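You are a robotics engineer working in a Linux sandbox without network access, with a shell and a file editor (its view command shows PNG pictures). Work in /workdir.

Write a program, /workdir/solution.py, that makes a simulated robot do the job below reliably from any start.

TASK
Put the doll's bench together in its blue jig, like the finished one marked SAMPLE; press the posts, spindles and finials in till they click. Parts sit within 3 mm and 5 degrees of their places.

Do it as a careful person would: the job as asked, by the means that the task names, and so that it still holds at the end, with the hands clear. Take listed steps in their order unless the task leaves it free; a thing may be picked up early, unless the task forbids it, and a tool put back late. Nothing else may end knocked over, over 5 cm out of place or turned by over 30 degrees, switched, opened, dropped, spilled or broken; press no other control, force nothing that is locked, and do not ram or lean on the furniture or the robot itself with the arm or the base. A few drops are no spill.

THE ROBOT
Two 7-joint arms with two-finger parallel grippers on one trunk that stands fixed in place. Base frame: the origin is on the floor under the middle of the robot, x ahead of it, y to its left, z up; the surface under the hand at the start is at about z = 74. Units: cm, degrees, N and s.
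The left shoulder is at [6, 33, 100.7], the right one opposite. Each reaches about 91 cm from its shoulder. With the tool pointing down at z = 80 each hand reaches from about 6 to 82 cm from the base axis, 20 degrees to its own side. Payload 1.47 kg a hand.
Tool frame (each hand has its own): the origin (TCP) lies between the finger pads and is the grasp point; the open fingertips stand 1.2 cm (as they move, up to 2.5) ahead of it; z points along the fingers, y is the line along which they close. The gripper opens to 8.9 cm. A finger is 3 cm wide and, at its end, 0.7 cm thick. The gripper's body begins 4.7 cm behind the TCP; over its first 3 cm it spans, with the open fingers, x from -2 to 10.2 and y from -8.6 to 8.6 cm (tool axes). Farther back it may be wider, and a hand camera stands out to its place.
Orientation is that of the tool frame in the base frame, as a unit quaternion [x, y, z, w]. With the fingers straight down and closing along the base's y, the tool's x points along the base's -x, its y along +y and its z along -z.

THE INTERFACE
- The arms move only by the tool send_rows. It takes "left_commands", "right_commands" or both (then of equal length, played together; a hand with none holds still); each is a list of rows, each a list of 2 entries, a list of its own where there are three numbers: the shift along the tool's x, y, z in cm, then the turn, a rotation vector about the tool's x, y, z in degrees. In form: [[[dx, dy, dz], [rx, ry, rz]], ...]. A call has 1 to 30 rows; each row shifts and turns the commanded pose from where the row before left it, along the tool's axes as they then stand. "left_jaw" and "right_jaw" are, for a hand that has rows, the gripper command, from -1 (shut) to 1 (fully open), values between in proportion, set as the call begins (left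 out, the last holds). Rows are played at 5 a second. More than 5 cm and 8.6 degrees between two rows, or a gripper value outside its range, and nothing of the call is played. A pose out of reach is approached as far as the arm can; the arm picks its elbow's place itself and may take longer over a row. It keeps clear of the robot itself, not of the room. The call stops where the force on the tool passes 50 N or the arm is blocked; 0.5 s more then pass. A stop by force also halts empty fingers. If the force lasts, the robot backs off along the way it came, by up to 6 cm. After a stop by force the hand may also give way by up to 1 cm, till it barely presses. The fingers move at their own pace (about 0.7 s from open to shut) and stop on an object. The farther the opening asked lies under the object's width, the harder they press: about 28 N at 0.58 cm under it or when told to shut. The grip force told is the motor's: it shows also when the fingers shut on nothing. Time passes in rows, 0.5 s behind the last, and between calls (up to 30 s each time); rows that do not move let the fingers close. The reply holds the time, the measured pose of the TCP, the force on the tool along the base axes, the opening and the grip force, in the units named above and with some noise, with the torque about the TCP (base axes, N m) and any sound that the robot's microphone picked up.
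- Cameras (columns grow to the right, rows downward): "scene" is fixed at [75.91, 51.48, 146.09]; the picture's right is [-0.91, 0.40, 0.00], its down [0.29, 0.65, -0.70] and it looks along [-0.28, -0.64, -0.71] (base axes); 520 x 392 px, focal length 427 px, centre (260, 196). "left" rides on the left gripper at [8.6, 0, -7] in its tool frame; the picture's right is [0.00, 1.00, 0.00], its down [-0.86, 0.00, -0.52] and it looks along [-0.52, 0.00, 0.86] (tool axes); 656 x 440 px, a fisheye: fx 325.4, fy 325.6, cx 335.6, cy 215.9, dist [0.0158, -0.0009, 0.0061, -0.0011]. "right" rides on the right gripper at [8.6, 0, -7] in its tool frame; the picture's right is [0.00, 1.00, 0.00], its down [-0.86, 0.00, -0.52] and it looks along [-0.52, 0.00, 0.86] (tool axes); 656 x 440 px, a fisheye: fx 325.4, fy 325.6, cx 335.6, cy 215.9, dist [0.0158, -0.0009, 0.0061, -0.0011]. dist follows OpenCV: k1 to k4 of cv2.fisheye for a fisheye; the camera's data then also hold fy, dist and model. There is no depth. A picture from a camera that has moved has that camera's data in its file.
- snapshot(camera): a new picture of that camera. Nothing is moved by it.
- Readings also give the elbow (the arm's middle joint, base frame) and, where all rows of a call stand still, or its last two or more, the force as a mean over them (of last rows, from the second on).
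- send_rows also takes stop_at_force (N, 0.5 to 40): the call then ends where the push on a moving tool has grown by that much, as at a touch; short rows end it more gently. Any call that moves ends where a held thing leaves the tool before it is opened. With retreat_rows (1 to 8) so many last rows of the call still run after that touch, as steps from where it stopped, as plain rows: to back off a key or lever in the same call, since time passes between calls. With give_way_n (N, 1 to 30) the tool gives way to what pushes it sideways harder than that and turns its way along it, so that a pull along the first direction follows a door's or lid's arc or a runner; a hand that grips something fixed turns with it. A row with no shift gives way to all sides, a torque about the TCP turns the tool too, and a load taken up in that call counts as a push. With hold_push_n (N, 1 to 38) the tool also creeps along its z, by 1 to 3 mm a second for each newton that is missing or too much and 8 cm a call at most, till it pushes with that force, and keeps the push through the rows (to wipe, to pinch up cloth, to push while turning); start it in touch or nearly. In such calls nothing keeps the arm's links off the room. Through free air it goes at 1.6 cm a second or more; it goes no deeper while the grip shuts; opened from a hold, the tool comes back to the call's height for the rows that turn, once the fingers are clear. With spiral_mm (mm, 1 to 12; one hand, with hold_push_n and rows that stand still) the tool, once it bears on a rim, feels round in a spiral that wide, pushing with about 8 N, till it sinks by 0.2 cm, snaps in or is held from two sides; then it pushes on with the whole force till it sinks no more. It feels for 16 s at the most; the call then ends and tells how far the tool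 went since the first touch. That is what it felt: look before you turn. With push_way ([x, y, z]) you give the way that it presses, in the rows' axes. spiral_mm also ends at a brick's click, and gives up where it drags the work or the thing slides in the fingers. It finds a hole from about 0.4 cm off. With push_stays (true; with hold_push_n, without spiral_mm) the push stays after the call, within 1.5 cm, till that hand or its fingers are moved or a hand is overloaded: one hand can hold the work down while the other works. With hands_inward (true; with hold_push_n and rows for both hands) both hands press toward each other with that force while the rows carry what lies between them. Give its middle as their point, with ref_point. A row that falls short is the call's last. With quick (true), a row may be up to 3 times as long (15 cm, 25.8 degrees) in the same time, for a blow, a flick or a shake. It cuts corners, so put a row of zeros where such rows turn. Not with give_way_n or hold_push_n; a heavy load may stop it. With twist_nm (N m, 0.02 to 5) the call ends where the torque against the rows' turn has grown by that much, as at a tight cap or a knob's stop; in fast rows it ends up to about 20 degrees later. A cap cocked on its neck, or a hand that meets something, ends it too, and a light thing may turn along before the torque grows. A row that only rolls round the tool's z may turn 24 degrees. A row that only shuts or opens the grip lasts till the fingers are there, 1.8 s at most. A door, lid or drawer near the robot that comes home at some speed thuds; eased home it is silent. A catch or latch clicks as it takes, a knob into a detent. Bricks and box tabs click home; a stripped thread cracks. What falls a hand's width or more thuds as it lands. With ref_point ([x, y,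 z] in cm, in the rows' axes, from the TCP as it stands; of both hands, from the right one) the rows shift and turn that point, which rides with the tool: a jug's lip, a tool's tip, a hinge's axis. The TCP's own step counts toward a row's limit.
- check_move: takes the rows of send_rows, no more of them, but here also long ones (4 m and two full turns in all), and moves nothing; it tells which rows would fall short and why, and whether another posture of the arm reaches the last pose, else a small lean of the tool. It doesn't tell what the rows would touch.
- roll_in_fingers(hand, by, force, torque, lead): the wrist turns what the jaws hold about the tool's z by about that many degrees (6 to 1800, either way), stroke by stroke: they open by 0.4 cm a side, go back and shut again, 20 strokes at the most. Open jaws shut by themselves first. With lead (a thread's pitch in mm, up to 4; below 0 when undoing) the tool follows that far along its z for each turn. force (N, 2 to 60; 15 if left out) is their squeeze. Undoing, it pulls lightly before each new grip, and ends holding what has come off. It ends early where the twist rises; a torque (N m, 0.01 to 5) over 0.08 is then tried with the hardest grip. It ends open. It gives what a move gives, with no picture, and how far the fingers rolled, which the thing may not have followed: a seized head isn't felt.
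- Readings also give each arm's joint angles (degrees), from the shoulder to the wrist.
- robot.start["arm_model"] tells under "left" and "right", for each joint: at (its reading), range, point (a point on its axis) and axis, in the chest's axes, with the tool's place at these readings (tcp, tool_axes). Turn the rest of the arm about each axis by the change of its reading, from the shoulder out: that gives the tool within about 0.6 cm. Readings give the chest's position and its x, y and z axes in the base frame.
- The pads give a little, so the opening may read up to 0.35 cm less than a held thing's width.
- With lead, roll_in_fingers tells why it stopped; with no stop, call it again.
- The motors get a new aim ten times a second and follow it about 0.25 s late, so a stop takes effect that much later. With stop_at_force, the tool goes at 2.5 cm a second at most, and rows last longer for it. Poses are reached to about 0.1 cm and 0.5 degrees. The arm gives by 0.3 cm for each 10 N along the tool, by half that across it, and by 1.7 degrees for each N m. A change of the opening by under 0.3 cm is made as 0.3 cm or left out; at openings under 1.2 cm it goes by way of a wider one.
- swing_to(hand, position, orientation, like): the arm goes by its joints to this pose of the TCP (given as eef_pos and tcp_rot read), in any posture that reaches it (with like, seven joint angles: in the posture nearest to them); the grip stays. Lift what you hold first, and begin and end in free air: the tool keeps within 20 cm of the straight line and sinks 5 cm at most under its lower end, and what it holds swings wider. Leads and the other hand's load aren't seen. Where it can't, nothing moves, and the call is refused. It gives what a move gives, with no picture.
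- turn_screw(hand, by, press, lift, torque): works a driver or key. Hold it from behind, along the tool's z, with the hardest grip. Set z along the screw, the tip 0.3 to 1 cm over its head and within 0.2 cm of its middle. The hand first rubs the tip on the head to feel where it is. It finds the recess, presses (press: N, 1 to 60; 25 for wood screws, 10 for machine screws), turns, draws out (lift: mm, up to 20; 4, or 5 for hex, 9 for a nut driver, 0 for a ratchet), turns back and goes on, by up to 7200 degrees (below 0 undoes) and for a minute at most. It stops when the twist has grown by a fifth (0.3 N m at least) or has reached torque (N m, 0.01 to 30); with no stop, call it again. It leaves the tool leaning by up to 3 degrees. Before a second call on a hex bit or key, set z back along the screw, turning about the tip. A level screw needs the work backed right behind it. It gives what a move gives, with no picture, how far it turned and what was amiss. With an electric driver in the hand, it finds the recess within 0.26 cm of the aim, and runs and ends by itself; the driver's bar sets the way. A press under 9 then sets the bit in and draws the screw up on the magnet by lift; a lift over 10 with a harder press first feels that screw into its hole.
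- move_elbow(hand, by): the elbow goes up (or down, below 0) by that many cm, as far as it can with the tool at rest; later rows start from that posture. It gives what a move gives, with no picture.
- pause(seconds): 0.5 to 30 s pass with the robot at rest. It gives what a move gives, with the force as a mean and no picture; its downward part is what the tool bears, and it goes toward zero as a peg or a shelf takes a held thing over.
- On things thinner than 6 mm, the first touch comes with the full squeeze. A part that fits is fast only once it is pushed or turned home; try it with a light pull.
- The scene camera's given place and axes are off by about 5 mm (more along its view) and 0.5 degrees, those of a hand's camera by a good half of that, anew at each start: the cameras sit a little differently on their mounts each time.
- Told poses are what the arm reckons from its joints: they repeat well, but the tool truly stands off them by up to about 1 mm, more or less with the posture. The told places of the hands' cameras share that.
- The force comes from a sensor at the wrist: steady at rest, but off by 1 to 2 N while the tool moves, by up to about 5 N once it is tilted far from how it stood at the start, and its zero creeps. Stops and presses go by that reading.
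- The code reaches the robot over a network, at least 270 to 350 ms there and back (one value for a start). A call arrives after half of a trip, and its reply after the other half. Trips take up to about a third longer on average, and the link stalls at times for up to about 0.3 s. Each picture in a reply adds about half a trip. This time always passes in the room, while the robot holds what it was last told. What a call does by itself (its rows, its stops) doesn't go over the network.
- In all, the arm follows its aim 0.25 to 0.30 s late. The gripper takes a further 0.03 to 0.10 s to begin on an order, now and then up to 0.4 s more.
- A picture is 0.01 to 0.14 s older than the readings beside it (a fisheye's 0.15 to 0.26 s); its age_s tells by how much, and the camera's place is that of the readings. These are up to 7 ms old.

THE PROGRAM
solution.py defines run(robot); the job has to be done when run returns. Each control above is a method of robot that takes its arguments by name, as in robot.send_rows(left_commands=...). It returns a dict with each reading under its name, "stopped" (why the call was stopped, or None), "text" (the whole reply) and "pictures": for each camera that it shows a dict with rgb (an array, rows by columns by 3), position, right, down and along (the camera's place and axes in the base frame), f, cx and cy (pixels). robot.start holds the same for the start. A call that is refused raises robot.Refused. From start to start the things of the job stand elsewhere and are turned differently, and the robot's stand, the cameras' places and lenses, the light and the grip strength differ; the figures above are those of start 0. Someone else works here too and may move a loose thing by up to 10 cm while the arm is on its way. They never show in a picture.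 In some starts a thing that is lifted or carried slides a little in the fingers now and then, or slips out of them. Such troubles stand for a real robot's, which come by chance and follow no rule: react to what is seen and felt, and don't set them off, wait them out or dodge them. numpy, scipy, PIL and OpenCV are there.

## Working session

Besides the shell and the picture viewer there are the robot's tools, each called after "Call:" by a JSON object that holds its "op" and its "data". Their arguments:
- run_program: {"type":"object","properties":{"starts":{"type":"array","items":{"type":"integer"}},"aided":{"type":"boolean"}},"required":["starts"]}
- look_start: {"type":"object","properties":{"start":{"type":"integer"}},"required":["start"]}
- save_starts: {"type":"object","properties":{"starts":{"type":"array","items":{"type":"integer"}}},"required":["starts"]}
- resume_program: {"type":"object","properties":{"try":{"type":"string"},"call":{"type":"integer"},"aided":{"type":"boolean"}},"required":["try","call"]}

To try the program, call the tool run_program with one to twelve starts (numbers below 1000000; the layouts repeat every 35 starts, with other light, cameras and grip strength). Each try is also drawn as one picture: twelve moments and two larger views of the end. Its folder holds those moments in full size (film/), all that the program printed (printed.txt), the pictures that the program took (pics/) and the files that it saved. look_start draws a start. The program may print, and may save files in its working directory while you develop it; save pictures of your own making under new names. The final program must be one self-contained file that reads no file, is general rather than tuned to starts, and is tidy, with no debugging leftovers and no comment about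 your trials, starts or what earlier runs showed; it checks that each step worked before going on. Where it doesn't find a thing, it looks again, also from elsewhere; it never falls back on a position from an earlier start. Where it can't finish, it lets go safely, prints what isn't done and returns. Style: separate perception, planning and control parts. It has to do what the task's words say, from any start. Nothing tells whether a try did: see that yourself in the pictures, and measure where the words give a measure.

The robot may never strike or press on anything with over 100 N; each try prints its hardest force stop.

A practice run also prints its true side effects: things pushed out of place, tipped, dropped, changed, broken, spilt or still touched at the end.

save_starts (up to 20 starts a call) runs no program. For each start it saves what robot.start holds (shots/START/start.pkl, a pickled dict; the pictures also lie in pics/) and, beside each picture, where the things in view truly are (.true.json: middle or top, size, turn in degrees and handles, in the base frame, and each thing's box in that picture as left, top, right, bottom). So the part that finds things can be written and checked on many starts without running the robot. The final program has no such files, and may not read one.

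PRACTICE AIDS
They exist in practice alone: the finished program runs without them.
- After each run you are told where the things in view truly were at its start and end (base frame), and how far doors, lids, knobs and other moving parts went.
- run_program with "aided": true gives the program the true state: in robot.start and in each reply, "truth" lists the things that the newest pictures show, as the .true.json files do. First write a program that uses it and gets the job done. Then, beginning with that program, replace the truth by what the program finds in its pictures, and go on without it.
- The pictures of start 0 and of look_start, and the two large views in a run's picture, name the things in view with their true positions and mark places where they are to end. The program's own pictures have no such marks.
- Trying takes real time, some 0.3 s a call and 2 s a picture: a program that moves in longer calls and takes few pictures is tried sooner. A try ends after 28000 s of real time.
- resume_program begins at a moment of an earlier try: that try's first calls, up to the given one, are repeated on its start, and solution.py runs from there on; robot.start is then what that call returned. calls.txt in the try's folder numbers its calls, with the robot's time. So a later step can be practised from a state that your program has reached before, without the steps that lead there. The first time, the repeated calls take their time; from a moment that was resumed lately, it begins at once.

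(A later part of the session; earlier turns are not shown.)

```bash
cd /workdir && cat src/c3_scene.py
```

```text
# ======================================================================================
# Planning: choosing the next move
# ======================================================================================

HARD_PICKUP = 7.5       # the cost from which a pickup is only just possible


class Pickup(NamedTuple):
    cost: float
    hand: object = None
    part: Guess = None
    grip: Grip = None
    tool: np.ndarray = None
    spot: Spot = None       # None if the part is only to be moved

    def __bool__(self):
        return bool(np.isfinite(self.cost))


@dataclass
class Scene:
    """All that is known about the table."""
    bench: np.ndarray = None    # the jig's frame
    room: Room = None
    loose: list = field(default_factory=list)
    placed: list = field(default_factory=list)
    clicked: list = field(default_factory=list)
    doubtful: Spot = None       # counted as placed, but yet to be looked at

    def assembly(self, shapes=(JIG, *STAGES), without=None):
        """The jig and the parts in it, or those of them that have one of the shapes."""
        members = [(JIG, pose())] + [(spot.shape, spot.frame) for spot in self.placed if spot is not without]
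        return Group([member for member in members if member[0] in shapes])

    def open_spots(self, shape):
        return [spot for spot in STAGES[shape] if spot not in self.placed]

    def next_spot(self, shape):
        """The spot whose turn it is, if it is one for this shape."""
        spot = next(spot for spot in SPOTS if spot not in self.placed)
        return spot if spot.shape is shape else None

    def unplace(self, spot):
        self.placed, self.clicked = ([own for own in spots if own is not spot] for spots in (self.placed, self.clicked))
        self.doubtful = None

    def unpressed(self):
        return [spot for spot in self.placed if spot.clicks and spot not in self.clicked]

    def things(self, without=None):
        loose = [solid for part in self.loose if part is not without for solid in part.solids(0.15)]
        return self.assembly().solids(self.bench) + loose

    def obstacles(self, without=None, sunk=0.0):
        return self.room.solids(sunk) + self.things(without)

    def forecast(self, shape):
        """The scene as it will be when parts of this shape have their turn."""
        earlier = list(STAGES)[:list(STAGES).index(shape)]
        return replace(self, loose=[part for part in self.loose if part.shape not in earlier],
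                       placed=[spot for spot in SPOTS if spot.shape in earlier or spot in self.placed])


def place_costs(scene, hand, spot, grips):
    """For each grip (rows) and each way in which the part fits (columns), the cost of placing it."""
    short = spot.depth - ENTRY if spot.shape is FINIAL else 0.0
    return grip_costs(hand.chain, spot.frames(scene.bench), grips, scene.obstacles(),
                      (short, spot.depth + HOVER))


def pick_costs(scene, hand, part, grips):
    obstacles = scene.obstacles(part, 0.25) + ([] if part.shape is FINIAL else part.solids())
    return grip_costs(hand.chain, pick_frames(part), grips, obstacles, (0, 1.2, APPROACH))


def cheapest_pickup(hand, part, grips, costs, spot=None):
    costs = costs + np.array([grip.cost for grip in grips])[:, None]
    row, column = np.unravel_index(costs.argmin(), costs.shape)
    return Pickup(costs.min(), hand, part, grips[row], pick_frames(part)[column] @ grips[row].hold, spot)


def direct_pickup(scene, hands, parts, spots):
    """Shares the parts out among the spots, and returns the hardest of the pickups that go straight there."""
    best = {pair: Pickup(np.inf) for pair in product(range(len(parts)), range(len(spots)))}
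    for hand, standing in product(hands, {stands(part) for part in parts}):
        grips = working_grips(spots[0].shape, standing)
        picks = {n: pick_costs(scene, hand, part, grips) for n, part in enumerate(parts)
                 if stands(part) == standing and not overturned(part)}
        for k, spot in enumerate(spots) if np.isfinite(list(picks.values())).any() else ():
            places = place_costs(scene, hand, spot, grips).min(1, keepdims=True)
            for n, costs in picks.items():
                option = cheapest_pickup(hand, parts[n], grips, costs + places, spot)
                best[n, k] = min(best[n, k], option, key=lambda pickup: pickup.cost)
    table = np.reshape([min(pickup.cost, 50) for pickup in best.values()], (len(parts), -1))
    chosen = [best[pair] for pair in zip(*linear_sum_assignment(table))]
    return max(filter(None, chosen), key=lambda pickup: pickup.cost, default=Pickup(np.inf))


def moving_pickup(scene, hands, parts):
    """The best way to take one of the parts up at all."""
    options = [Pickup(np.inf)]
    for finely, part in product((False, True), parts):
        if not finely or isinstance(part.shape, Block) and not any(options):
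            grips = carrying_grips(part, finely)
            options += [cheapest_pickup(hand, part, grips, pick_costs(scene, hand, part, grips)) for hand in hands]
    return min(options, key=lambda pickup: pickup.cost)


def hemmed_part(scene, hands, current):
    """A part to move before its turn, as it is hard to get at or the growing bench would hem it in, or None."""
    for part in scene.loose:
        if part.shape is not current and not stands(part):
            future = scene.forecast(part.shape)
            if not direct_pickup(future, hands, [part], scene.open_spots(part.shape)):
                later = moving_pickup(future, hands, [part])
                lead = -0.5 if later.cost > HARD_PICKUP else 0.5
                if not later or moving_pickup(scene, hands, [part]).cost < later.cost - lead:
                    return part
    return None


def clearing_pickup(scene, hands, part):
    """The pickup of a neighbour that is all that keeps the hands from a part."""
    for other in scene.loose:
        if other is not part and clearances([part.frame], part_skin(part.shape, pose()), other.solids()) < 2.9:
            without = replace(scene, loose=[own for own in scene.loose if own is not other])
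            pickup = moving_pickup(without, hands, [part]) and moving_pickup(scene, hands, [other])
            if pickup:
                return pickup
    return Pickup(np.inf)


def taking_costs(scene, hands, part, frames):
    """What it would cost to take a part up, if it lay in each of these poses."""
    def costs_of(grips, own):
        return np.min([grip_costs(hand.chain, own, grips, scene.obstacles(part, 0.25), (0, APPROACH))
                       for hand in hands], (0, 1))

    costs = costs_of(sorted(carrying_grips(part), key=lambda grip: grip.cost)[:80], frames)
    hard = np.isinf(costs)
    if isinstance(part.shape, Block) and hard.any():
        costs[hard] = 3 + costs_of(carrying_grips(part, True), frames[hard])
    return costs


def shoving_plans(scene, hands, part):
    """Ways (cost, hand, its poses before and after, shove) to get a part to where it can be taken, best first."""
    start, skin = pick_frames(part)[0], part_skin(part.shape, pose())
    fixed = replace(scene, loose=list(filter(stands, scene.loose))).obstacles(sunk=0.45)
    options = [shove for shove in shoves(part) for room in [clearances(shove.frames(start), skin, fixed)]
               if room.min() > min(room[0], 0) - 0.2]
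    if not options:
        return []
    frames = np.array([shove.frames(start)[-1] for shove in options])
    others = scene.obstacles(part, 0.1)
    later = taking_costs(scene, hands, part, frames).clip(0, 12)
    later += norm((frames @ np.append(part.shape.middle, 1))[:, :3] - MEETING_PLACES[0]) / 3
    later -= clearances(frames, skin, scene.room.fixtures + scene.things(part))
    plans = []
    for k, hand in product(np.argsort(later), hands):
        shove = options[k]
        poses, costs = tip_poses(True) if shove.drags else shoving_poses(lie_of(part)[3])
        poses = pose(shove.contact, turn(Z * bearing(shove.way))) @ poses
        stroke = pose(shove.way * (shove.stroke + 0.6 * (not shove.drags))) - pose()
        costs = costs + rate(hand.chain, poses, gripper_skin(0), others + part.solids(), 0.15, (0, 1.5, APPROACH))
        for share in (0.3, 0.6, 1):
            live = np.isfinite(costs)
            costs[live] += rate(hand.chain, poses[live] + share * stroke, gripper_skin(0), others, 0.15) / 3
        plans += [(later[k] + costs[n] / 2, hand, poses[n], poses[n] + stroke, shove) for n in cheapest(costs, 1)]
        if len(plans) > 5:
            break
    return sorted(plans, key=lambda plan: plan[0])


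def resting_frames(scene, shape, lie):
    """Poses in which a part would lie free and flat in front of the robot."""
    rotation, length, width, height = lie
    corner = np.array([length / 2 + 1.5, width / 2 + 2.5, 0])
    around, frames = box_skin(-corner, corner, 1.2), []
    for x, y, yaw in product(range(38, 67, 4), range(-36, 37, 6), range(0, 360, 45)):
        frame = pose([x, y, 0], turn(Z * yaw))
        floor = scene.room.floor(place(frame, around[:, :3]))
        if np.ptp(floor) == 0:
            frames.append(shifted(frame, Z * (floor[0] + height / 2)))
    free = clearances(frames, around, scene.room.fixtures + scene.things()) > 1.5
    return np.array(frames)[free] @ pose(rotation @ -shape.middle, rotation)


def follow_up_costs(scene, hands, shape, frames):
    """What it would cost to take a part from each of these resting poses to its place."""
    best, grips = np.full(len(frames), np.inf), working_grips(shape)
    for hand in hands:
        places = np.min([place_costs(scene, hand, spot, grips).min(1)
                         for spot in scene.open_spots(shape)], 0) + [grip.cost for grip in grips]
        for k in cheapest(places, 6):
            costs = grip_costs(hand.chain, frames, [grips[k]], scene.obstacles(sunk=0.25), (0, APPROACH))
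            best = np.minimum(best, places[k] + costs[0])
    return best


def put_down_poses(scene, hand):
    """Where to lay down what the hand holds: tool poses, their costs and the part's frames.

    Where the gripper is in the way, the part is let go a little higher, a rod with one end raised.
    """
    shape, grip, lie = hand.load.shape, hand.load.grip, hand.load.lie
    frames = resting_frames(scene, shape, lie)
    later = np.minimum(follow_up_costs(scene.forecast(shape), (hand, hand.other), shape, frames), 20)
    later += norm(frames[:, :2, 3] - MEETING_PLACES[0, :2]) / 50
    later += 2 * (shape is SPINDLE) * (frames[:, 2, 3] < scene.room.mat_top)    # it shows best on the mat
    spins = [0] if isinstance(shape, Block) else [0, 180]
    ways = [(drop, 0) for drop in (0.0, 0.5, 1.0, 1.5)] + [(0, slope) for slope in (15, 30, 45) if shape in RODS]
    options = list(product(np.argsort(later, kind="stable")[:150], spins, ways))
    held = np.array([shifted(frames[k], Z * drop) @ pose(rotation=turn(-Y * slope) @ turn(Z * spin))
                     for k, spin, (drop, slope) in options])
    costs = grip_costs(hand.chain, held, [grip], scene.obstacles(sunk=0.25), (0, APPROACH))[0]
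    costs += [later[k] + 6 * drop + slope / 8 for k, _, (drop, slope) in options]
    return held @ grip.hold, costs, [frames[k] for k, _, _ in options]


def poking_poses(scene, hand, points, edge):
    """Tool poses with the middle or the lower edge of the shut fingertips on one of the points, and costs."""
    poses, costs = tip_poses(edge)
    poses = np.concatenate([pose(point) @ poses for point in points])
    strains = rate(hand.chain, poses, gripper_skin(0), scene.obstacles(), 0.2, (0.8, HOVER))
    return poses, strains + np.tile(costs, len(points))


def holding_poses(scene, hand, spot, arm):
    """Tool poses for holding down the end of the bench across from a spot, clear of the other arm, and costs."""
    y, z = (1.9, 17.7) if spot.shape is FINIAL else (-0.8, 8.1)
    points = place(scene.bench, [[-np.sign(spot.frame[0, 3]) * off, y, z] for off in (4, 6.5)])
    poses, costs = poking_poses(scene, hand, points, True)
    costs[clearances(poses, gripper_skin(0), arm) < 1.5] = np.inf
    live = np.isfinite(costs)
    room = hand.chain.elbow_room(hand.chain.postures(poses[live])[0], arm)
    costs[live] += np.where(room > 0.2, 1 / (np.abs(room) + 0.5), np.inf)
    return poses, costs


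def pressing_plans(scene, hands, spot):
    """Ways (cost, hand, its pose) to press a part in, best first; they leave room for a holding hand."""
    top = place(scene.bench @ spot.frame, Z * (spot.shape.length + 0.2))
    away, plans = scene.bench[:3, 0] * np.sign(spot.frame[0, 3]), []
    for hand in hands:
        poses, costs = poking_poses(scene, hand, [top], False)
        if not spot.overhangs:
            plans += [(costs[k], hand, poses[k]) for k in cheapest(costs, 1)]
            continue
        for k in cheapest(costs + poses[:, :3, 2] @ away - poses[:, :3, 0] @ away / 2, 7):
            arm = arm_solids(hand.chain, hand.chain.postures(poses[[k]])[0][0], poses[k], 0)
            plans.append((costs[k] + holding_poses(scene, hand.other, spot, arm)[1].min(), hand, poses[k]))
    return sorted((plan for plan in plans if np.isfinite(plan[0])), key=lambda plan: plan[0])


def sight_costs(scene, spot, part, poses, gap, blockers):
    """For each tool pose, how badly its camera would see a part go into its spot, and the bench."""
    heights = np.linspace(0.2, part.solids()[0].half[2], 4)
    points = place(part.frame, np.vstack([spot.mating_points() + Z * height for height in heights]))
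    marks = np.vstack([place(solid.frame, box_skin(-solid.half - 0.2, solid.half + 0.2, 4)[:, :3])
                       for solid in scene.assembly({JIG, SEAT, RAIL} & set(spot.base)).solids(scene.bench)])
    row = Group([(other.shape, other.frame) for other in scene.placed if other.frame[2, 3] == spot.frame[2, 3]])
    blockers = blockers + scene.things()
    return (5 * (1 - in_sight(poses, gap, points, blockers, row.solids(scene.bench, 0.6)))
            + 0.6 / (0.15 + in_sight(poses, gap, marks, blockers + part.solids())))


def hand_over_plans(scene, hand):
    """Ways (cost, the load's frame, grip) in which the other hand can take the load, best first."""
    shape, hold, taker, obstacles = hand.load.shape, hand.load.grip.hold, hand.other, scene.obstacles()
    turns = product(range(0, 360, 30), range(-90, 91, 30), range(0, 360, 30))
    rotations = [turn(Z * yaw) @ turn(Y * pitch) @ turn(X * roll) for yaw, pitch, roll in turns]
    frames = np.array([pose(middle - rotation @ shape.middle, rotation)
                       for middle, rotation in product(MEETING_PLACES, rotations)])
    frames = frames[(frames @ hold)[:, 2, 2] < 0.1]
    giving = rate(hand.chain, frames @ hold, hand.skin(), obstacles, 2.0)
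    frames, giving = frames[np.isfinite(giving)], giving[np.isfinite(giving)]
    grips = [grip for grip in working_grips(shape) if clearances(
        [grip.hold, backed(grip.hold)], gripper_skin(grip.opening + 1.5), gripper_solids(hold, hand.gap + 2)).min() > 1]
    if not grips or not len(frames):
        return []
    later = np.min([place_costs(scene.forecast(shape), taker, spot, grips).min(1)
                    for spot in scene.open_spots(shape)], 0).clip(0, 10) + [grip.cost for grip in grips]
    plans = []
    for k in cheapest(later, 8):
        tools, skin = frames @ grips[k].hold, gripper_skin(grips[k].opening)
        costs = later[k] + giving + rate(taker.chain, tools, skin, obstacles, 2.0) + 2 * tools[:, 2, 2]
        for n in cheapest(costs, 3):
            arm = arm_solids(hand.chain, hand.chain.postures([frames[n] @ hold])[0][0], frames[n] @ hold, hand.gap)
            if np.isfinite(rate(taker.chain, [tools[n], backed(tools[n])], skin, arm, 0.8)).all():
                plans.append((costs[n], frames[n], grips[k]))
    return sorted(plans, key=lambda plan: plan[0])
```

```bash
cd /workdir && cat src/c2_grasp.py
```

```text
# ======================================================================================
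# Planning: where the parts go, and how to hold them
# ======================================================================================

APPROACH = 3.5      # height from which a hand comes down on a part
HOVER = 2.0         # height over its hole at which a part arrives
MEETING_PLACES = np.array([[50.0, 0, 104], [60.0, 0, 104]])     # where parts change hands
ENTRY = 0.35        # how deep a peg has to be in its hole before it is let go


@dataclass(eq=False)
class Spot:
    """A part's place in the jig's frame, and how deep it goes in."""
    shape: object
    frame: np.ndarray
    depth: float
    base: tuple             # the shapes by which the place is told
    clicks: bool = False

    @property
    def overhangs(self):
        """Whether it lies beyond the legs, so that a push on it would tip the bench."""
        return abs(self.frame[0, 3]) > LEG_SPOTS[-1][0]

    def frames(self, bench):
        """The poses in which the part fits."""
        spins = {SEAT: [0], RAIL: [0, 180]}.get(self.shape, AZIMUTHS)
        return np.array([bench @ self.frame @ pose(rotation=turn(Z * spin)) for spin in spins])

    def nearest(self, bench, frame):
        """The pose in which the part fits with the least turn from the one that it has."""
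        if isinstance(self.shape, Block):
            return min(self.frames(bench), key=lambda own: distance(own, frame)[1])
        return pose(place(bench, self.frame[:3, 3]),
                    turn_onto(frame[:3, 2], bench[:3, 2]) @ frame[:3, :3])

    def mating_points(self):
        """Where, in the part's frame, it first meets what it goes into or onto."""
        if isinstance(self.shape, Lathe):
            return np.zeros((1, 3))
        return self.shape.bottom[[0, -1]] * [1, 1, 0] - Z * self.shape.half[2]


BACK = (SEAT, POST, SPINDLE, RAIL)
STAGES = {
    LEG: [Spot(LEG, pose([x, y, -1.35]), 3.05, (JIG,)) for x, y in LEG_SPOTS],
    SEAT: [Spot(SEAT, pose([0, 0, 7.3]), 1.05, (JIG, LEG))],
    POST: [Spot(POST, pose([x, 1.9, 7.05]), 1.05, BACK, True) for x, _ in BACK_SPOTS[::6]],
    SPINDLE: [Spot(SPINDLE, pose([x, 1.9, 7.05]), 1.05, BACK, True) for x, _ in BACK_SPOTS[1:6]],
    RAIL: [Spot(RAIL, pose([0, 1.9, 16.4]), 0.85, BACK)],
    FINIAL: [Spot(FINIAL, pose([x, 1.9, 16.9]), 0.8, BACK[1:], True) for x, _ in BACK_SPOTS[::6]],
}
SPOTS = [spot for spots in STAGES.values() for spot in spots]


class Grip(NamedTuple):
    hold: np.ndarray    # the tool's pose in the part's frame
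    width: float        # where the fingers meet the part
    opening: float      # with which they come and go
    cost: float


def grip_width(shape):
    if isinstance(shape, Block):
        return 2 * shape.half[1]
    return 2 * shape.radius_at(shape.length - np.linspace(0.5, 2.6, 22)).max()


def lie_of(part):
    """How a part lies, or would lie: (rotation, length, width, height)."""
    if isinstance(part.shape, Lathe):
        return part.shape.lies()[0]
    return max(part.shape.lies(), key=lambda lie: lie[0][2] @ part.frame[2, :3])


def pick_frames(part):
    """The frames of a part that are alike, as far as holding it goes."""
    if isinstance(part.shape, Block):
        return part.frame[None]
    if stands(part):
        return np.array([part.frame @ pose(rotation=turn(Z * spin)) for spin in AZIMUTHS])
    axis = part.frame[:3, 2]
    return pose(part.frame[:3, 3], axes_from(np.cross(Z, axis), axis))[None]


def floor_hold(shape, lie, anchor, rotation, opening, lift=0.1, inset=1.1):
    """The hold on a lying part that has the lowest fingertip corner just above the floor.

    The anchor, which comes between the pads near that corner, and the tool's rotation are given
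    with x along the part, z up and the origin in its middle.
    """
    up = rotation[2]
    corner = [-1.55 * np.sign(up[0]), -(opening / 2 + 0.75) * np.sign(up[1]), fingertip(opening)]
    at = X * -inset * np.clip(4 * up[0], -1, 1)
    at[2] = (anchor[2] + up @ (corner - at) + lie[3] / 2 - lift) / up[2]
    return pose(shape.middle, lie[0].T) @ pose(anchor - rotation @ at, rotation)


def working_grips(shape, standing=False):
    """Grips in which a part can be put in its place, if it stands or lies the right way up."""
    width, lie = grip_width(shape), shape.lies()[0]
    opening = width + 1.2
    if standing:
        leans = {25: 0, 10: 0.1, 40: 0.6, 55: 1.6, -10: 0.4, -25: 0.8, -40: 1.3, -55: 1.8, -70: 2.4}
        return [Grip(pose(Z * max(shape.length - 1.3, 2.3), pointing(0, lean)) @ pose(-1.5 * Z),
                     width, opening, cost) for lean, cost in leans.items()]
    if isinstance(shape, Block):
        options = [(off, lean, lie[3] - bite, 0.0, abs(off) / 6 + abs(lean) / 40 + 1 / bite)
                   for off, lean in product((0, -2, 2, -4, 4), (0, -15, 15, -30, 30, -42, 42))
                   for bite in ((1.2, 0.9, 0.6) if shape is SEAT else (2.2,))]
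    elif shape is FINIAL:
        options = [(off, lean, 0.1, 0.0, (lean / 8) ** 2)
                   for off, lean in ((1.0, 0), (0.8, -8), (0.7, -12), (0.9, 8))]
    else:
        options = [(2.9, lean, 0.1, 1.1, 1 + abs(lean + 30) / 30) for lean in (0, -15, -30, -45)]
    return [Grip(floor_hold(shape, lie, X * off, rotation, opening, lift, inset), width, opening, cost)
            for off, lean, lift, inset, cost in options
            for rotation in (pointing(0, lean), pointing(180, -lean))]


def carrying_grips(part, finely=False):
    """Grips that are good enough for moving a part to a handier place, coarsely or finely graded."""
    shape, lie, grips = part.shape, lie_of(part), []
    if stands(part):
        return working_grips(shape, True)
    _, length, across, height = lie
    leans = range(-50, 51, 10) if finely else range(-45, 46, 15)
    offs = length * (np.linspace(-0.42, 0.42, 15) if finely else np.array([0, -0.15, 0.15, -0.36, 0.36]))
    places = [*product([0], leans), (-1.1, 0), (1.1, 0)] if shape is FINIAL else product(offs, leans)
    skews = range(-90, 90, 15) if shape is FINIAL else [0]
    lifts = np.arange(0.1, height - 1.0, 0.6) if isinstance(shape, Block) else [0.1]
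    tilts = [(0, 1.2), *product(range(-40, 41, 5), [0.7])]
    for (off, lean), skew, lift, (tilt, play) in product(places, skews, lifts, tilts):
        rotation = turn(Z * skew) @ turn(X * tilt) @ pointing(0, lean)
        cosine, sine = np.cos(np.radians(tilt)), abs(np.sin(np.radians(tilt)))
        if isinstance(shape, Block):
            unreached = lift + 1.05 * sine
            width, top = across * cosine + (height - unreached) * sine, height
        else:
            width = across + (length - across) * abs(np.sin(np.radians(skew)))
            unreached, top = 0.0, across * (1 + sine) / 2
        opening = round(4 * (width + play)) / 4
        bite = top - lift - (opening / 2 + 0.75 + width / 2) * sine
        cost = 0.6 / max(bite, 0.01) + abs(lean) / 40 + abs(tilt) / 15 + 1.2 - play
        cost += (skew / 45) ** 2 * (1 + abs(lean) / 20)
        cost += length / 4 - abs(off) / 2 if overturned(part) else abs(off) * across / 12
        if bite > 0.25:
            grips += [Grip(floor_hold(shape, lie, heading(skew) * off + Z * unreached / 2, own, opening, lift),
                           width, opening, cost)
                      for own in (rotation, rotation @ turn(Z * 180))]
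    return grips


def squared(grip, shape, tool):
    """The grip after the fingers have turned a lying part that they took askew along their pads."""
    frame, along = tool @ inverse(grip.hold), np.cross(tool[:3, 1], Z)
    swing = turn_onto(frame[:3, 2] * [1, 1, 0], np.copysign(1, along @ frame[:3, 2]) * along)
    frame = pose(place(frame, shape.middle), swing @ frame[:3, :3]) @ pose(-shape.middle)
    return grip._replace(hold=inverse(frame) @ tool)


class Shove(NamedTuple):
    way: np.ndarray
    contact: np.ndarray     # the point of the part that is pushed
    stroke: float
    motion: np.ndarray      # shift and turn of the part, as for the function of that name
    pivot: np.ndarray
    drags: bool = False     # whether the fingers bear on its top instead

    def frames(self, start):
        """The poses through which the part is expected to go."""
        return np.array([motion(self.motion * share, self.pivot) @ start for share in (0, 0.3, 0.6, 1)])


def shoves(part):
    """The ways of shoving a lying part straight on, of swinging it round by one end, or of dragging a flat one."""
    rotation, length, width, height = lie_of(part)
    axis, _, up = rotation @ part.frame[:3, :3].T
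    along = unit(axis * [1, 1, 0])
    angles = range(0, 360, 30) if part.shape is FINIAL else (-20, 0, 20, 90, 160, 180, 200, 270)
    for angle, stroke in product(angles, (2.5, 5, 9)):
        way, (cosine, sine, _) = turn(Z * angle) @ along, heading(angle)
        if part.shape is FINIAL or angle % 90 == 0:
            contact = part.middle - way * np.hypot(cosine * length, sine * width) / 2
        else:
            contact = part.middle - along * np.sign(cosine) * length / 2 - way * abs(sine) * width / 2
        straight = Shove(way, contact, stroke, np.append(way * stroke, 0 * Z), part.middle)
        yield straight
        if width > height:
            yield straight._replace(contact=part.middle + 0.4 * length * cosine * axis + (height / 2 + 0.3) * up,
                                    drags=True)
        for off in np.array([-0.35, 0.35]) * length if angle % 180 == 90 and stroke < 0.6 * length else ():
            yield Shove(way, contact + along * off, stroke,
                        np.append(0 * Z, Z * np.arctan(sine * stroke / (1.7 * off))), part.middle - 0.7 * off * along)


@lru_cache
def shoving_poses(height):
    """Tool poses with the shut fingers ready to push along x on a part of this height at the origin, and costs."""
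    finger = box_skin([-1.5, -0.8, -4], [1.5, 0.8, 0], 0.3)[:, :3] + fingertip(0) * Z
    poses, costs = [], []
    for spin, ahead, aside in product(range(0, 360, 15), range(-45, 61, 15), range(-60, 61, 10)):
        rotation = turn(X * aside) @ turn(-Y * ahead) @ pointing(spin)
        points = finger @ rotation.T
        middle = points[:, 2].min() - 0.2 + height / 2
        front, low = points[points[:, 2] < middle + height / 2, 0].max(), points[points[:, 2] < middle + 0.1]
        overhang, face = front - low[:, 0].max(), low[low[:, 0] > low[:, 0].max() - 0.25, 1]
        if overhang < 0.45 * height:
            for side in np.linspace(face.min(), face.max(), 3 + int(1.4 * np.ptp(face)))[1:-1]:
                poses.append(pose(-np.array([front + 0.6, side, middle]), rotation))
                costs.append(3 * overhang / height + abs(aside) / 40 + abs(side - face.mean())
                             + 1 / (np.ptp(face) + 0.4) + abs((spin + 45) % 90 - 45) / 15)
    return np.array(poses), np.array(costs)


def tip_poses(edge):
    """Tool poses with the middle or the lower edge of the shut fingertips on the origin, and costs."""
    options = list(product(range(-45, 46, 15) if edge else range(-30, 31, 10), AZIMUTHS))
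    poses = [pose(rotation=pointing(azimuth, lean)) @ pose([-1.55 * edge * np.sign(lean), 0, -fingertip(0)])
             for lean, azimuth in options]
    return np.array(poses), np.array([(lean / (30 if edge else 12)) ** 2 for lean, _ in options])


def backed(tool):
    """The pose from which a hand reaches for a part that the other one holds out."""
    return tool @ pose(-5 * Z)


def grip_costs(chain, frames, grips, obstacles, rises):
    """For each grip (rows) on a part in each of the frames (columns), what the tool's pose costs."""
    costs = np.zeros((len(grips), len(frames)))
    for opening in {grip.opening for grip in grips}:
        rows = [k for k, grip in enumerate(grips) if grip.opening == opening]
        poses = frames[None] @ np.array([grips[k].hold for k in rows])[:, None]
        costs[rows] = rate(chain, poses.reshape(-1, 4, 4), gripper_skin(opening), obstacles,
                           0.2, rises).reshape(len(rows), -1)
    return costs
```

```bash
cd /workdir && cat src/e2_job.py
```

```text
# ======================================================================================
# The job: building
# ======================================================================================

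PRESSING_FORCE, HOLDING_FORCE, DRAGGING_FORCE = 38, 8, 5
MOST_STEPS, MOST_SETBACKS, MOST_SHOVES = 150, 20, 16        # in all
MOST_PRESSES, MOST_MISSES, MOST_CLEARINGS = 4, 3, 6         # for one part or stage


class Builder:
    """Carries out the steps, and checks each of them."""

    def __init__(self, robot):
        self.hands = left, right = Hand(robot, "left"), Hand(robot, "right")
        left.other, right.other = right, left
        self.scene = Scene()
        self.lookout = Lookout(self.hands, self.scene)
        self.presses = Counter()
        self.shoves = 0
        self.misses = 0             # tries at taking a part since the last one that was taken
        self.clearings = Counter()  # for each stage, the tries at moving parts before they are hemmed in

    def park(self, hand):
        """Takes a hand out of the way, after the other one if that blocks it."""
        self.lookout.watching, obstacles = False, self.lookout.obstacles()
        try:
            hand.stand_aside(obstacles)
        except NoWay:
            hand.other.stand_aside(obstacles)
            hand.stand_aside(obstacles)

    def plan_pickup(self, hands, parts, spots):
        direct = spots and direct_pickup(self.scene, hands, parts, spots)
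        return direct or moving_pickup(self.scene, hands, parts)

    def pick(self, pickup):
        """Looks at a part from near by, takes it and lifts it."""
        scene, hand, part = self.scene, pickup.hand, pickup.part
        NOTE("pick", pickup)
        self.misses += 1
        self.park(hand.other)
        if not stands(part):
            self.lookout.study(hand, part)
            pickup = self.plan_pickup([hand], [part], pickup.spot and [pickup.spot])
            NOTE("pick", pickup)
            if not pickup:
                return
        grip, before = pickup.grip, part.frame
        hand.prepare(grip.opening, scene.obstacles())
        hand.travel(shifted(pickup.tool, APPROACH * Z), scene.obstacles())
        self.lookout.recheck(hand, part)
        spin = turn(Z * turn_vector(part.frame[:3, :3] @ before[:3, :3].T)[2] * (not stands(part)))
        middle = place(before, part.shape.middle)
        tool = pose(part.middle + spin @ (pickup.tool[:3, 3] - middle), spin @ pickup.tool[:3, :3])
        hand.line(shifted(tool, (APPROACH - 0.5) * Z))
        to_floor = isinstance(part.shape, Lathe) and not stands(part)
        touched = hand.touch(shifted(tool, -0.4 * to_floor * Z), 3.5, 0.3)
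        if hand.pose[2, 3] > tool[2, 3] + 0.4:
            raise Setback(f"the hand met something on its way down to the {part.shape.name}")
        if touched:
            hand.play([shifted(hand.pose, 0.08 * Z)])
        hand.take(Load(part.shape, grip, lie_of(part), pickup.spot))
        if to_floor and hand.gap < grip.width - 0.3 and not pickup.spot:
            hand.load = hand.load._replace(grip=squared(grip, part.shape, tool))
        scene.loose, self.misses = [other for other in scene.loose if other is not part], 0
        hand.rise(APPROACH)

    def shove(self, part):
        """Slides a lying part out of a tight or far place, and looks where it has got to; False if it can't."""
        plans = self.shoves < MOST_SHOVES and shoving_plans(self.scene, self.hands, part)
        if not plans:
            return False
        self.shoves += 1
        _, hand, start, end, shove = plans[0]
        NOTE("shove", plans[0], part)
        hand.chain.shun(start)
        self.park(hand.other)
        hand.prepare(0, self.scene.obstacles())
        hand.travel(shifted(start, APPROACH * Z), self.scene.obstacles())
        way = end[:3, 3] - start[:3, 3]
        if not shove.drags:
            if hand.touch(start, 3.5, 0.3):
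                hand.play([shifted(hand.pose, 0.15 * Z)])
            hand.touch(shifted(hand.aim, way), 10, 0.5)
            hand.play([shifted(hand.pose, -0.5 * shove.way)])
        elif hand.touch(shifted(start, -0.9 * Z), 3, 0.2):
            hand.bear_down(DRAGGING_FORCE, way)
        self.withdraw()
        self.lookout.survey(self.hands)
        return True

    def fetch(self, parts, spots=None):
        """Takes one of the parts, a fallen one first, or else makes room for that; False if it can't."""
        scene, parts = self.scene, sorted(parts, key=stands)
        lying = [part for part in parts if not stands(part)]
        pickup = lying and self.plan_pickup(self.hands, lying, spots)
        if not pickup and lying:
            hand = max(self.hands, key=lambda own: own.outward * lying[0].middle[1])
            self.park(hand.other)
            self.lookout.study(hand, lying[0])
            pickup = self.plan_pickup(self.hands, lying[:1], spots) or clearing_pickup(scene, self.hands, lying[0])
        if lying and (not pickup or self.misses >= MOST_MISSES):
            self.misses = 0
            if self.shove(pickup.part if pickup and not stands(pickup.part) else lying[0]):
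                return True
        if not pickup and len(lying) < len(parts):
            pickup = (self.plan_pickup(self.hands, parts[len(lying):], spots)
                      or clearing_pickup(scene, self.hands, parts[-1]))
        if pickup:
            self.pick(pickup)
        return bool(pickup)

    def put_down(self, hand):
        """Lays the load down where it can be taken well."""
        scene, load = self.scene, hand.load
        self.park(hand.other)
        poses, costs, frames = put_down_poses(scene, hand)
        k = hand.visit([shifted(tool, APPROACH * Z) for tool in poses], costs, scene.obstacles())
        if k is None:
            raise Setback(f"no free place was found for the {load.shape.name}")
        NOTE("put_down", frames[k], costs[k])
        hand.touch(shifted(poses[k], -1.0 * Z), 3.5, 0.3)
        hand.release()
        scene.loose.append(Guess(load.shape, frames[k]))
        hand.rise(APPROACH)

    def hand_over(self, hand):
        """Passes the load to the other hand, which takes it from its upper side."""
        taker, load, obstacles = hand.other, hand.load, self.scene.obstacles()
        self.park(taker)
        plans = hand_over_plans(self.scene, hand)
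        k = hand.visit([frame @ load.grip.hold for _, frame, _ in plans], [cost for cost, *_ in plans], obstacles)
        if k is None:
            return self.put_down(hand)
        grip = plans[k][2]
        NOTE("hand_over", plans[k])
        taker.prepare(grip.opening + 1.5, obstacles)
        taker.travel(backed(hand.held().frame @ grip.hold), obstacles)
        tool = self.lookout.follow(taker).frame @ grip.hold
        taker.line(backed(tool))
        if taker.touch(tool, 4):
            taker.line(backed(tool), 1.2)
            raise Setback(f"the fingers met something on their way to the {load.shape.name}")
        taker.take(Load(load.shape, grip, load.shape.lies()[0], self.scene.next_spot(load.shape)))
        hand.release()
        hand.line(backed(hand.aim), 1.2)

    def bring_over(self, hand, spot):
        """Takes the load to just above its spot; False if that can't be done as it is held."""
        scene, grip = self.scene, hand.load.grip
        self.park(hand.other)
        frames = np.array([shifted(frame, (spot.depth + 0.3) * Z) for frame in spot.frames(scene.bench)])
        poses = np.array([shifted(frame, (HOVER - 0.3) * Z) @ grip.hold for frame in frames])
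        costs = place_costs(scene, hand, spot, [grip])[0] + turn_angles(poses, hand.pose) / 300
        costs += sight_costs(scene, spot, Guess(spot.shape, frames[0]), frames @ grip.hold, hand.gap, []) / 2
        if hand.visit(poses, costs, scene.obstacles()) is None:
            return False
        self.lookout.watch(hand, spot)
        return True

    def lower(self, hand, spot, home):
        """Lets the load down into its spot; True if it went in."""
        below = shifted(hand.aim, (home[2, 3] - hand.pose[2, 3] - 0.7) * Z)
        for force in (3, 6, 10):
            hand.touch(below, force, 0.15)
            depth = spot.depth + home[2, 3] - hand.pose[2, 3]
            NOTE("lower", force, depth, hand)
            if depth > spot.depth - 0.35:
                break
        return depth > max(ENTRY, spot.depth - 0.5)

    def guide_in(self, hand, spot):
        """Lines the load up by the pictures of both hands and lowers it; True if it went in."""
        for attempt in range(6):
            home = self.lookout.measure(hand, spot)
            if home is None:
                break
            tips = place(inverse(hand.load.grip.hold), spot.mating_points())
            entry = shifted(home, (spot.depth + 0.3) * Z)
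            misses = place(entry, tips) - place(hand.pose, tips)
            NOTE("miss", misses)
            if (np.abs(misses) > np.array([0.06, 0.06, 0.3]) + 0.02 * attempt).any():
                hand.settle(entry, tips)
            elif self.lower(hand, spot, home):
                return True
            else:
                hand.line(shifted(entry, Z), 1.0)
        return False

    def insert(self, hand):
        """Puts the load into its spot, if need be from other sides; else it is to be taken anew."""
        scene, spot = self.scene, hand.load.spot
        hand.clicked = False
        for attempt in range(3):
            if not self.bring_over(hand, spot):
                break
            try:
                if (self.lookout.watching or attempt == 2) and self.guide_in(hand, spot):
                    hand.release()
            finally:
                if not hand.load:   # let go, or slipped out right over the spot
                    scene.placed.append(spot)
                    scene.doubtful = spot
            if not hand.load:
                scene.clicked += [spot] if spot.clicks and hand.clicked else []
                hand.rise(APPROACH)
                TAG[0] = "judge"
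                self.lookout.judge(self.lookout.look_at_work(hand))
                return
            for own in self.hands:
                own.chain.shun(own.pose)
            hand.rise(HOVER)
        hand.load = hand.load._replace(spot=None)

    def hold_down(self, hand, spot):
        """Bears on the end of the bench across from the spot, over which the other hand waits."""
        hand.prepare(0, self.scene.obstacles())
        poses, costs = holding_poses(self.scene, hand, spot, hand.other.solids() + lowered(hand.other.solids(), HOVER))
        k = hand.visit([shifted(tool, HOVER * Z) for tool in poses], costs, self.scene.obstacles())
        if k is None:
            raise NoWay("no way was found to hold the bench down")
        if not hand.touch(shifted(poses[k], -0.8 * Z), 3, 0.2):
            raise Setback("the holding hand did not feel the bench")
        hand.bear_down(HOLDING_FORCE)

    def press(self, spot):
        """Presses a part in with the shut fingertips till it clicks."""
        plans = pressing_plans(self.scene, self.hands, spot)
        if not plans:
            raise Setback(f"no way was found to press the {spot.shape.name}")
        _, hand, tool = plans[0]
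        NOTE("press", plans[0])
        self.park(hand.other)
        hand.prepare(0, self.scene.obstacles())
        hand.travel(shifted(tool, HOVER * Z), self.scene.obstacles())
        if spot.overhangs:
            self.hold_down(hand.other, spot)
            NOTE("hold", hand.other)
        hand.clicked, self.scene.doubtful = False, spot
        if not hand.touch(shifted(tool, -0.9 * Z), 3, 0.2):
            raise Setback(f"the {spot.shape.name} was not felt in its place")
        hand.push(PRESSING_FORCE)
        self.presses[spot] += 1
        if hand.clicked:
            self.scene.clicked.append(spot)
            self.scene.doubtful = None
        hand.line(shifted(tool, HOVER * Z), 1.0)
        if spot.overhangs:
            hand.other.rise(HOVER)
        if not hand.clicked:
            raise Setback(f"the {spot.shape.name} did not click")

    def step(self):
        """Does the next thing that is to be done; False if there is none."""
        scene = self.scene
        loaded = next((hand for hand in self.hands if hand.load), None)
        shape = next((shape for shape in STAGES if scene.open_spots(shape)), None)
        unpressed = [spot for spot in scene.unpressed() if self.presses[spot] < MOST_PRESSES]
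        if loaded and loaded.load.spot:
            self.insert(loaded)
        elif loaded:
            (self.hand_over if loaded.load.overturned else self.put_down)(loaded)
        elif scene.doubtful:
            self.lookout.inspect()
        elif unpressed:
            self.press(unpressed[0])
        elif shape is None:
            return False
        elif self.clearings[shape] < MOST_CLEARINGS:
            self.clearings[shape] += 1
            part = hemmed_part(scene, self.hands, shape)
            if not (part and self.fetch([part])):
                self.clearings[shape] = MOST_CLEARINGS
        elif not self.fetch([part for part in scene.loose if part.shape is shape], scene.open_spots(shape)):
            raise Setback(f"no {shape.name} was found that can be got at")
        return True

    def withdraw(self):
        """Lifts the hands off whatever they were at, and takes them to their rests."""
        for hand in self.hands:
            hand.aim = hand.pose
            if self.scene.room and hand.pose[2, 3] < hand.rest[2, 3] - 1:
                hand.touch(hand.chain.drawn_in(shifted(hand.pose, APPROACH * Z)), 12, 0.5)
        for hand in sorted(self.hands, key=lambda own: distance(own.pose, own.rest)[0]):
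            self.park(hand)

    def work(self):
        """Goes through the steps; after a setback it withdraws and looks again.

        A hand that holds something joins in the looking only if the work is stuck.
        """
        steps, stuck = 0, False
        for _ in range(MOST_SETBACKS):
            before = steps
            try:
                self.withdraw()
                self.lookout.survey([hand for hand in self.hands if stuck or not hand.load])
                while steps < MOST_STEPS and self.step():
                    steps += 1
                return
            except (Setback, self.hands[0].robot.Refused) as setback:
                print(f"Setback: {setback}")
                stuck = steps == before
                for hand in self.hands:
                    hand.chain.shun(hand.pose)

    def finish(self):
        """Lays down what is still held, takes the hands clear and tells what is left undone."""
        for action in [lambda h=hand: h.load and self.put_down(h) for hand in self.hands] + [self.withdraw]:
            try:
                action()
            except (Setback, self.hands[0].robot.Refused) as setback:
                print(f"Setback: {setback}")
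        undone = [f"{spot.shape.name} not in place" for spot in SPOTS if spot not in self.scene.placed]
        undone += [f"{spot.shape.name} not clicked in" for spot in self.scene.unpressed()]
        print("Not done: " + ", ".join(undone) if undone else "The bench is put together.")


def run(robot):
    builder = Builder(robot)
    try:
        builder.work()
    finally:
        builder.finish()
```

```bash
cd /workdir && cat src/c1_plan.py | head -150; cat dev/t53.py; cat dev/off.py
```

```text
# ======================================================================================
# Planning: the arms' reach, their room and their routes
# ======================================================================================

WRIST_BACK, WRIST_OFFSET = 24.7, 7.6    # from the TCP back to the wrist, and across to joint 6
STRETCH = 63.9                          # longest usable span from shoulder to joint 6
ARM_RADIUS = 6.0
WRIST_ROOM = 8.8                        # kept free round joint 6, wherever the arm puts its elbow
CAMERA_PLACE = np.array([8.6, 0, -7])   # in the tool frame
CAMERA_AXES = np.array([[0, 1, 0], [-0.86, 0, -0.52], [-0.52, 0, 0.86]]).T     # right, down, along
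SIGHT = 24.0                            # angle from the tool's z at which the camera sees best
AZIMUTHS = np.arange(-180, 180, 15)
ROLL_LIMIT = 148.0                      # beyond this angle of joint 7 the arm throws its elbow


class Chain:
    """Kinematics of one arm, for many poses at once."""

    def __init__(self, model, chest, chest_axes):
        axes = np.array(chest_axes, float).T
        self.rest = np.radians(model["at"])
        self.low, self.high = np.radians(model["range"]).T + np.radians([[5], [-5]])
        self.points = np.array(model["point"]) @ axes.T + chest
        self.axes = unit(np.array(model["axis"]) @ axes.T)
        self.tcp = axes @ model["tcp"] + chest
        self.tool = Rotation.from_matrix(axes @ np.array(model["tool_axes"]).T).as_matrix()
        self.shoulder = self.points[0]
        self.skews = [np.cross(np.eye(3), axis) for axis in self.axes]
        self.shunned = []   # tool poses at which something has just gone wrong

    def shun(self, frame):
        self.shunned = [frame, *self.shunned[:2]]

    def forward(self, joints):
        """TCP positions and rotations, and a point on and the direction of each joint's axis."""
        count = len(joints)
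        rotation, offset = np.tile(np.eye(3), (count, 1, 1)), np.zeros((count, 3))
        points, axes = np.zeros((2, count, 7, 3))
        for j, skew in enumerate(self.skews):
            points[:, j] = rotation @ self.points[j] + offset
            axes[:, j] = rotation @ self.axes[j]
            angle = (joints[:, j] - self.rest[j])[:, None, None]
            rotation = rotation @ (np.eye(3) + np.sin(angle) * skew
                                   + (1 - np.cos(angle)) * (skew @ skew))
            offset = points[:, j] - rotation @ self.points[j]
        return rotation @ self.tcp + offset, rotation @ self.tool, points, axes

    def descend(self, poses, joints, rounds, elbow_freedom=1.0):
        """Damped least squares from the given joints: the joints reached and the misses."""
        weight = np.array([1, 1, elbow_freedom, 1, 1, 1, 1])
        for _ in range(rounds):
            position, rotation, points, axes = self.forward(joints)
            twist = Rotation.from_matrix(poses[:, :3, :3] @ rotation.transpose(0, 2, 1))
            miss = np.hstack([(poses[:, :3, 3] - position) / 30, twist.as_rotvec()])
            slopes = np.concatenate([np.cross(axes, position[:, None] - points) / 30, axes], 2)
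            slopes = slopes * weight[:, None]
            gram = slopes.transpose(0, 2, 1) @ slopes + 5e-4 * np.eye(6)
            step = (slopes @ np.linalg.solve(gram, miss[..., None]))[..., 0] * weight
            step *= np.minimum(1, 0.4 / np.maximum(np.abs(step).max(1, keepdims=True), 1e-9))
            joints = np.clip(joints + step, self.low, self.high)
        return joints, 30 * np.linalg.norm(miss, axis=1)

    def wrists(self, poses):
        """Where joint 6 comes nearest to the shoulder with the tool at these poses."""
        along = poses[..., :3, 2]
        back = poses[..., :3, 3] - WRIST_BACK * along
        across = self.shoulder - back - ((self.shoulder - back) * along).sum(-1, keepdims=True) * along
        return back + WRIST_OFFSET * unit(across)

    def span(self, poses):
        return norm(self.wrists(poses) - self.shoulder)

    def postures(self, poses):
        """An elbow-up posture for each pose and its strain (infinite where there is none)."""
        poses = np.asarray(poses)
        joints, strain = np.zeros((len(poses), 7)), np.full(len(poses), np.inf)
        span = self.span(poses)
        near = np.flatnonzero(span < STRETCH)
        if not len(near):
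            return joints, strain
        wrist = poses[near, :3, 3] - WRIST_BACK * poses[near, :3, 2] - self.shoulder
        seeds = np.tile(np.radians([0, 20, 0, 100, 0, 50, 0]), (3, len(near), 1))
        seeds[..., 0] = np.arctan2(wrist[:, 1], wrist[:, 0]) * np.sign(self.axes[0, 2])
        seeds[..., 6] = np.radians([[-110], [0], [110]])
        found, miss = self.descend(np.tile(poses[near], (3, 1, 1)), seeds.reshape(-1, 7), 26, 0.3)
        size = np.degrees(np.abs(found))
        cost = (size[:, 6] / 150) ** 4 + (size[:, 4] / 110) ** 4 + (size[:, 2] / 40) ** 2
        cost += np.maximum(size[:, 3] - 145, 0) / 20
        cost[(miss > 0.3) | (size[:, 6] > ROLL_LIMIT) | (size[:, 4] > 130)] = np.inf
        best = cost.reshape(3, -1).argmin(0) * len(near) + np.arange(len(near))
        joints[near] = found[best]
        strain[near] = cost[best] + (np.maximum(span[near] - 58, 0) / 5) ** 2
        return joints, strain

    def follows(self, joints, path, obstacles):
        """Whether the arm, starting from these joints, keeps to the path with its wrist in range."""
        postures = [joints]
        rolls = np.maximum(np.abs(joints[[4, 6]]) + 0.05, np.radians([150, ROLL_LIMIT + 6]))
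        for frame in path:
            (joints,), (miss,) = self.descend(frame[None], joints[None], 4)
            if miss > 0.3:
                (joints,), (miss,) = self.descend(frame[None], joints[None], 16)
            if miss > 0.8 or (np.abs(joints[[4, 6]]) > rolls).any():
                return False
            postures.append(joints)
        room = self.elbow_room(np.array(postures), obstacles)
        return room.min() >= min(room[0] - 0.5, 0)

    def elbow_room(self, joints, obstacles):
        """For each posture, how far the arm from the elbow to the wrist keeps off the obstacles."""
        points = self.forward(joints)[2]
        arm = points[:, 3:4] + (points[:, 5:6] - points[:, 3:4]) * np.linspace(0, 1, 6)[:, None]
        return np.min([solid.distances(arm) for solid in obstacles], (0, 2)) - ARM_RADIUS

    def drawn_in(self, frame):
        """The pose, moved level towards the shoulder until it is within reach."""
        inward = unit((self.shoulder - frame[:3, 3]) * [1, 1, 0])
        for _ in range(6):
            frame = shifted(frame, inward * max(self.span(frame) - STRETCH + 0.3, 0))
        return frame


def box_skin(low, high, spacing, margin=0.0):
    """Points (x, y, z, margin) all over the faces of a box."""
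    counts = [max(2, int(np.ceil((b - a) / spacing)) + 1) for a, b in zip(low, high)]
    index = np.indices(counts).reshape(3, -1).T
    index = index[((index == 0) | (index == np.array(counts) - 1)).any(1)]
    points = low + index / (np.array(counts) - 1) * np.subtract(high, low)
    return np.column_stack([points, np.full(len(points), margin)])


def fingertip(gap):
    """How far the fingertips stand ahead of the TCP at this opening."""
    return np.sqrt(5.5 ** 2 - (gap / 2 - 0.9) ** 2) - 3.0


def gripper_skin(gap):
    """Balls (x, y, z, radius) in the tool frame that cover the gripper and its camera."""
    tip, pad = fingertip(gap), gap / 2
    knuckle = np.linspace([0, pad + 1.0, tip - 4.6, 1.0],
                          [0, 5.2 + 0.35 * gap, -4.3 - 0.3 * gap, 1.1], 5)
    finger = np.vstack([box_skin([-1.55, pad, tip - 1.0], [1.55, pad + 0.75, tip], 0.65),
                        box_skin([-1.55, pad, tip - 5.0], [1.55, pad + 1.5, tip - 1.0], 0.8),
                        knuckle + [0.6, 0, 0, 0], knuckle - [0.6, 0, 0, 0]])
    return np.vstack([finger, finger * [1, -1, 1, 1],
                      box_skin([-1.6, -4.6, -10], [2.7, 4.6, -5.5], 1.3, 1.0),
                      box_skin([-2.3, -3.6, -16], [2.3, 3.6, -10], 2.2, 1.9),
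                      [[-4.3, y, z, 2.0] for y in (-1, 1) for z in (-9.3, -11.8)],
                      [[9.6, 0, -8.5, 2.7], [6.5, 0, -10.8, 1.6]],
                      [[0, 0, -18, 5.6], [0, 0, -22, 5.6], [0, 0, -26, 6.5]]])
from off import *
for run in ('35_191','35_226'):
    b=stepstate(run,0); s=b.scene
    part=[p for p in s.loose if p.shape is RAIL][0]; s.room.uphold(part); print(tp(part.frame))
    t=time.time(); p=moving_pickup(s,b.hands,[part]); print(p.cost,time.time()-t)
    t=time.time(); P=shoving_plans(s,b.hands,part); print(time.time()-t)
    for c,h,a,e,o in P: print("  %.1f"%c,o.drags,h.side,tp(a),(e-a)[:3,3].round(1))
from lib import *
import types,lib,time
exec(open('/workdir/dev/trace.py').read().replace("DETAIL=open('detail.txt','w') if __name__!='lib' else sys.stdout","DETAIL=sys.stdout").split('_print=print')[0],lib.__dict__)
from lib import *
S0=start(0)
def builder(e):
    """A Builder without a robot, in the state of a logged picture."""
    st=dict(S0); st['arm_model']=e['state']['model']
    b=Builder(types.SimpleNamespace(start=st)); thaw(b,e['state']); lib.B[0]=b
    for h in b.hands:
        h.pose=h.aim=e['T'][h.side]; h.joints=e['J'][h.side]; h.gap=e['gaps'][h.side]
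    return b
def stepstate(run,k):
    a,s=run.split('_'); st=pickle.load(open('/workdir/runs/%03d_start%s/steps.pkl'%(int(a),s),'rb'))[k]
    S=dict(S0); S['arm_model']=st['model']; b=Builder(types.SimpleNamespace(start=S)); thaw(b,st); lib.B[0]=b
    for h in b.hands: put(h,h.rest)
    return b
def put(h,T): h.pose=h.aim=T; h.joints=h.chain.postures([T])[0][0]
def fake():
    def go(self,path):
        j=self.joints
        for f in path: (j,),_=self.chain.descend(f[None],j[None],8)
        self.pose=self.aim=path[-1]; self.joints=j
    Hand.go=go; Hand.swing=lambda s,g,j:put(s,g); Hand.grip=lambda s,g:setattr(s,'gap',g)
def lean(T): return round(angle_between(T[:3,2],-Z))
def tp(T): return '%s z%s x%s'%(T[:3,3].round(1),T[:3,2].round(2),T[:3,0].round(2))
def surveys(L):
    groups=[]
    for i,e in enumerate(L):
        if e['tag']=='survey':
            if i and L[i-1]['tag']=='survey' and not(e['cam']=='left' and L[i-1]['cam']=='right'): groups[-1].append(i)
            else: groups.append([i])
    return groups
def overview(run,w):
    L=load(run); g=surveys(L)[w]; b=builder(L[g[-1]]); cams={h.side:h.camera for h in b.hands}; s=b.scene
    V=[mk(L[k],cams) for k in g]; bench=find_bench(Overview(V),s.assembly(),s.bench[2,3],s.bench); s.bench=bench.frame
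    return b,Overview(V,bench.solids()+s.room.fixtures)
def mosaic(o,z):
    pts=o.points(z); acc=0; W=0
    for v,(t,l,w) in zip(o.views,o.layer(z)): w=w.astype(float)**6+1e-9*v.shows(pts); acc=acc+w[...,None]*v.colours(v.project(pts)); W=W+w[...,None]
    return (acc/(W+1e-12)).astype(np.uint8)[::-1,:,::-1].copy()
def grey(a): return cv2.cvtColor((np.clip(a,0,1)[::-1]*255).astype(np.uint8),cv2.COLOR_GRAY2BGR)
def zoom(v,p,r=45,sc=3):
    u=v.project(np.array([p],float))[0]; im=cv2.getRectSubPix(v.image[...,::-1].astype(np.uint8),(2*r,2*r),tuple(map(float,u)))
    return cv2.resize(im,None,fx=sc,fy=sc,interpolation=cv2.INTER_CUBIC)
```

```bash
cd /workdir && grep -n "class Room" -A60 src/b3_find.py | head -110; ls runs | tail -8; ls runs/041_start249
```

```text
135:class Room:
136-    """What lies under and round the parts."""
137-    mat: Solid
138-    fixtures: list      # the sample, beginning with its board, and the racks
139-
140-    @property
141-    def sample(self):
142-        """All the space over the sample's board."""
143-        return replace(self.fixtures[0], half=self.fixtures[0].half + 18 * Z)
144-
145-    @property
146-    def mat_top(self):
147-        return self.mat.frame[2, 3] + self.mat.half[2]
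148-
149-    def floor(self, points):
150-        """Height of the mat or the table under the points."""
151-        level = np.asarray(points) * [1, 1, 0] + Z * self.mat.frame[2, 3]
152-        return self.mat_top - MAT_THICKNESS * (self.mat.distances(level) > 0)
153-
154-    def uphold(self, part):
155-        """Lifts the guess at a part if it has sunk a little into the floor, and levels a block that lies flat."""
156-        if isinstance(part.shape, Block) and abs(part.frame[2, 0]) < 0.025:
157-            up = max([*part.frame[:3, :3].T, *-part.frame[:3, :3].T], key=lambda axis: axis[2])
158-            if angle_between(up, Z) < 6:
159-                part.frame = pose(part.middle, turn_onto(up, Z) @ part.frame[:3, :3])
160-        thickness = min(height for *_, height in part.shape.lies())
161-        depth = self.floor(part.middle) + thickness / 2 - 0.07 - part.middle[2]
162-        if 0 < depth < 0.45:
163-            part.frame = shifted(part.frame, depth * Z)
164-
165-    def solids(self, sunk=0.0):
166-        """The mat and the table, which may be taken as lying lower, and what stands fixed."""
167-        table = Solid(pose([70, 0, self.mat_top - MAT_THICKNESS - 5]), np.array([50, 100, 5]))
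168-        return lowered([table, self.mat], sunk) + self.fixtures
169-
170-
171-def lying_guesses(shape, position, yaw, floor):
172-    """The ways in which a shape may lie at this place, as low as an uneven floor lets it."""
173-    frame, flat = pose([*position[:2], 0], turn(Z * yaw)), isinstance(shape, Block)
174-    for rotation, length, width, height in shape.lies():
175-        spots = np.array(list(product(*np.linspace(-0.5, 0.5, 15) * [[length], [width * flat]], [0])))
176-        heights = floor(place(frame, spots))
177-        plane = linprog(Z, -spots - Z, -heights, bounds=[(-1, 1), (-flat, flat), (0, None)]).x
178-        rest = frame @ pose(Z * plane[2], turn_onto(Z, [*-plane[:2], 1])) @ pose(Z * height / 2)
179-        twist = [7, 1.5 + 15 / length] if np.ptp(heights) else [1.5, 1]
180-        yield Guess(shape, rest @ pose(rotation @ -shape.middle, rotation), [0.4, 0.3, 0.2],
181-                    [*twist, 45 / length + 1], rest[:3, :3], shape.middle)
182-
183-
184-def stands(part):
185-    return isinstance(part.shape, Lathe) and part.frame[2, 2] > 0.7
186-
187-
188-def overturned(part):
189-    return isinstance(part.shape, Block) and part.frame[2, 2] < 0.7
190-
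191-
192-def best_of(guesses, views, blockers=(), lead=0.0):
193-    """Fits rival guesses; returns the one best borne out, the first having a lead in support."""
194-    guesses = list(guesses)
195-    for guess in guesses:
040_start51
040_start86
041_start249
041_start257
041_start260
041_start261
041_start266
041_start273
calls.txt
detail.txt
film
film.png
log.pkl
pics
printed.txt
solution.py
steps.pkl
```

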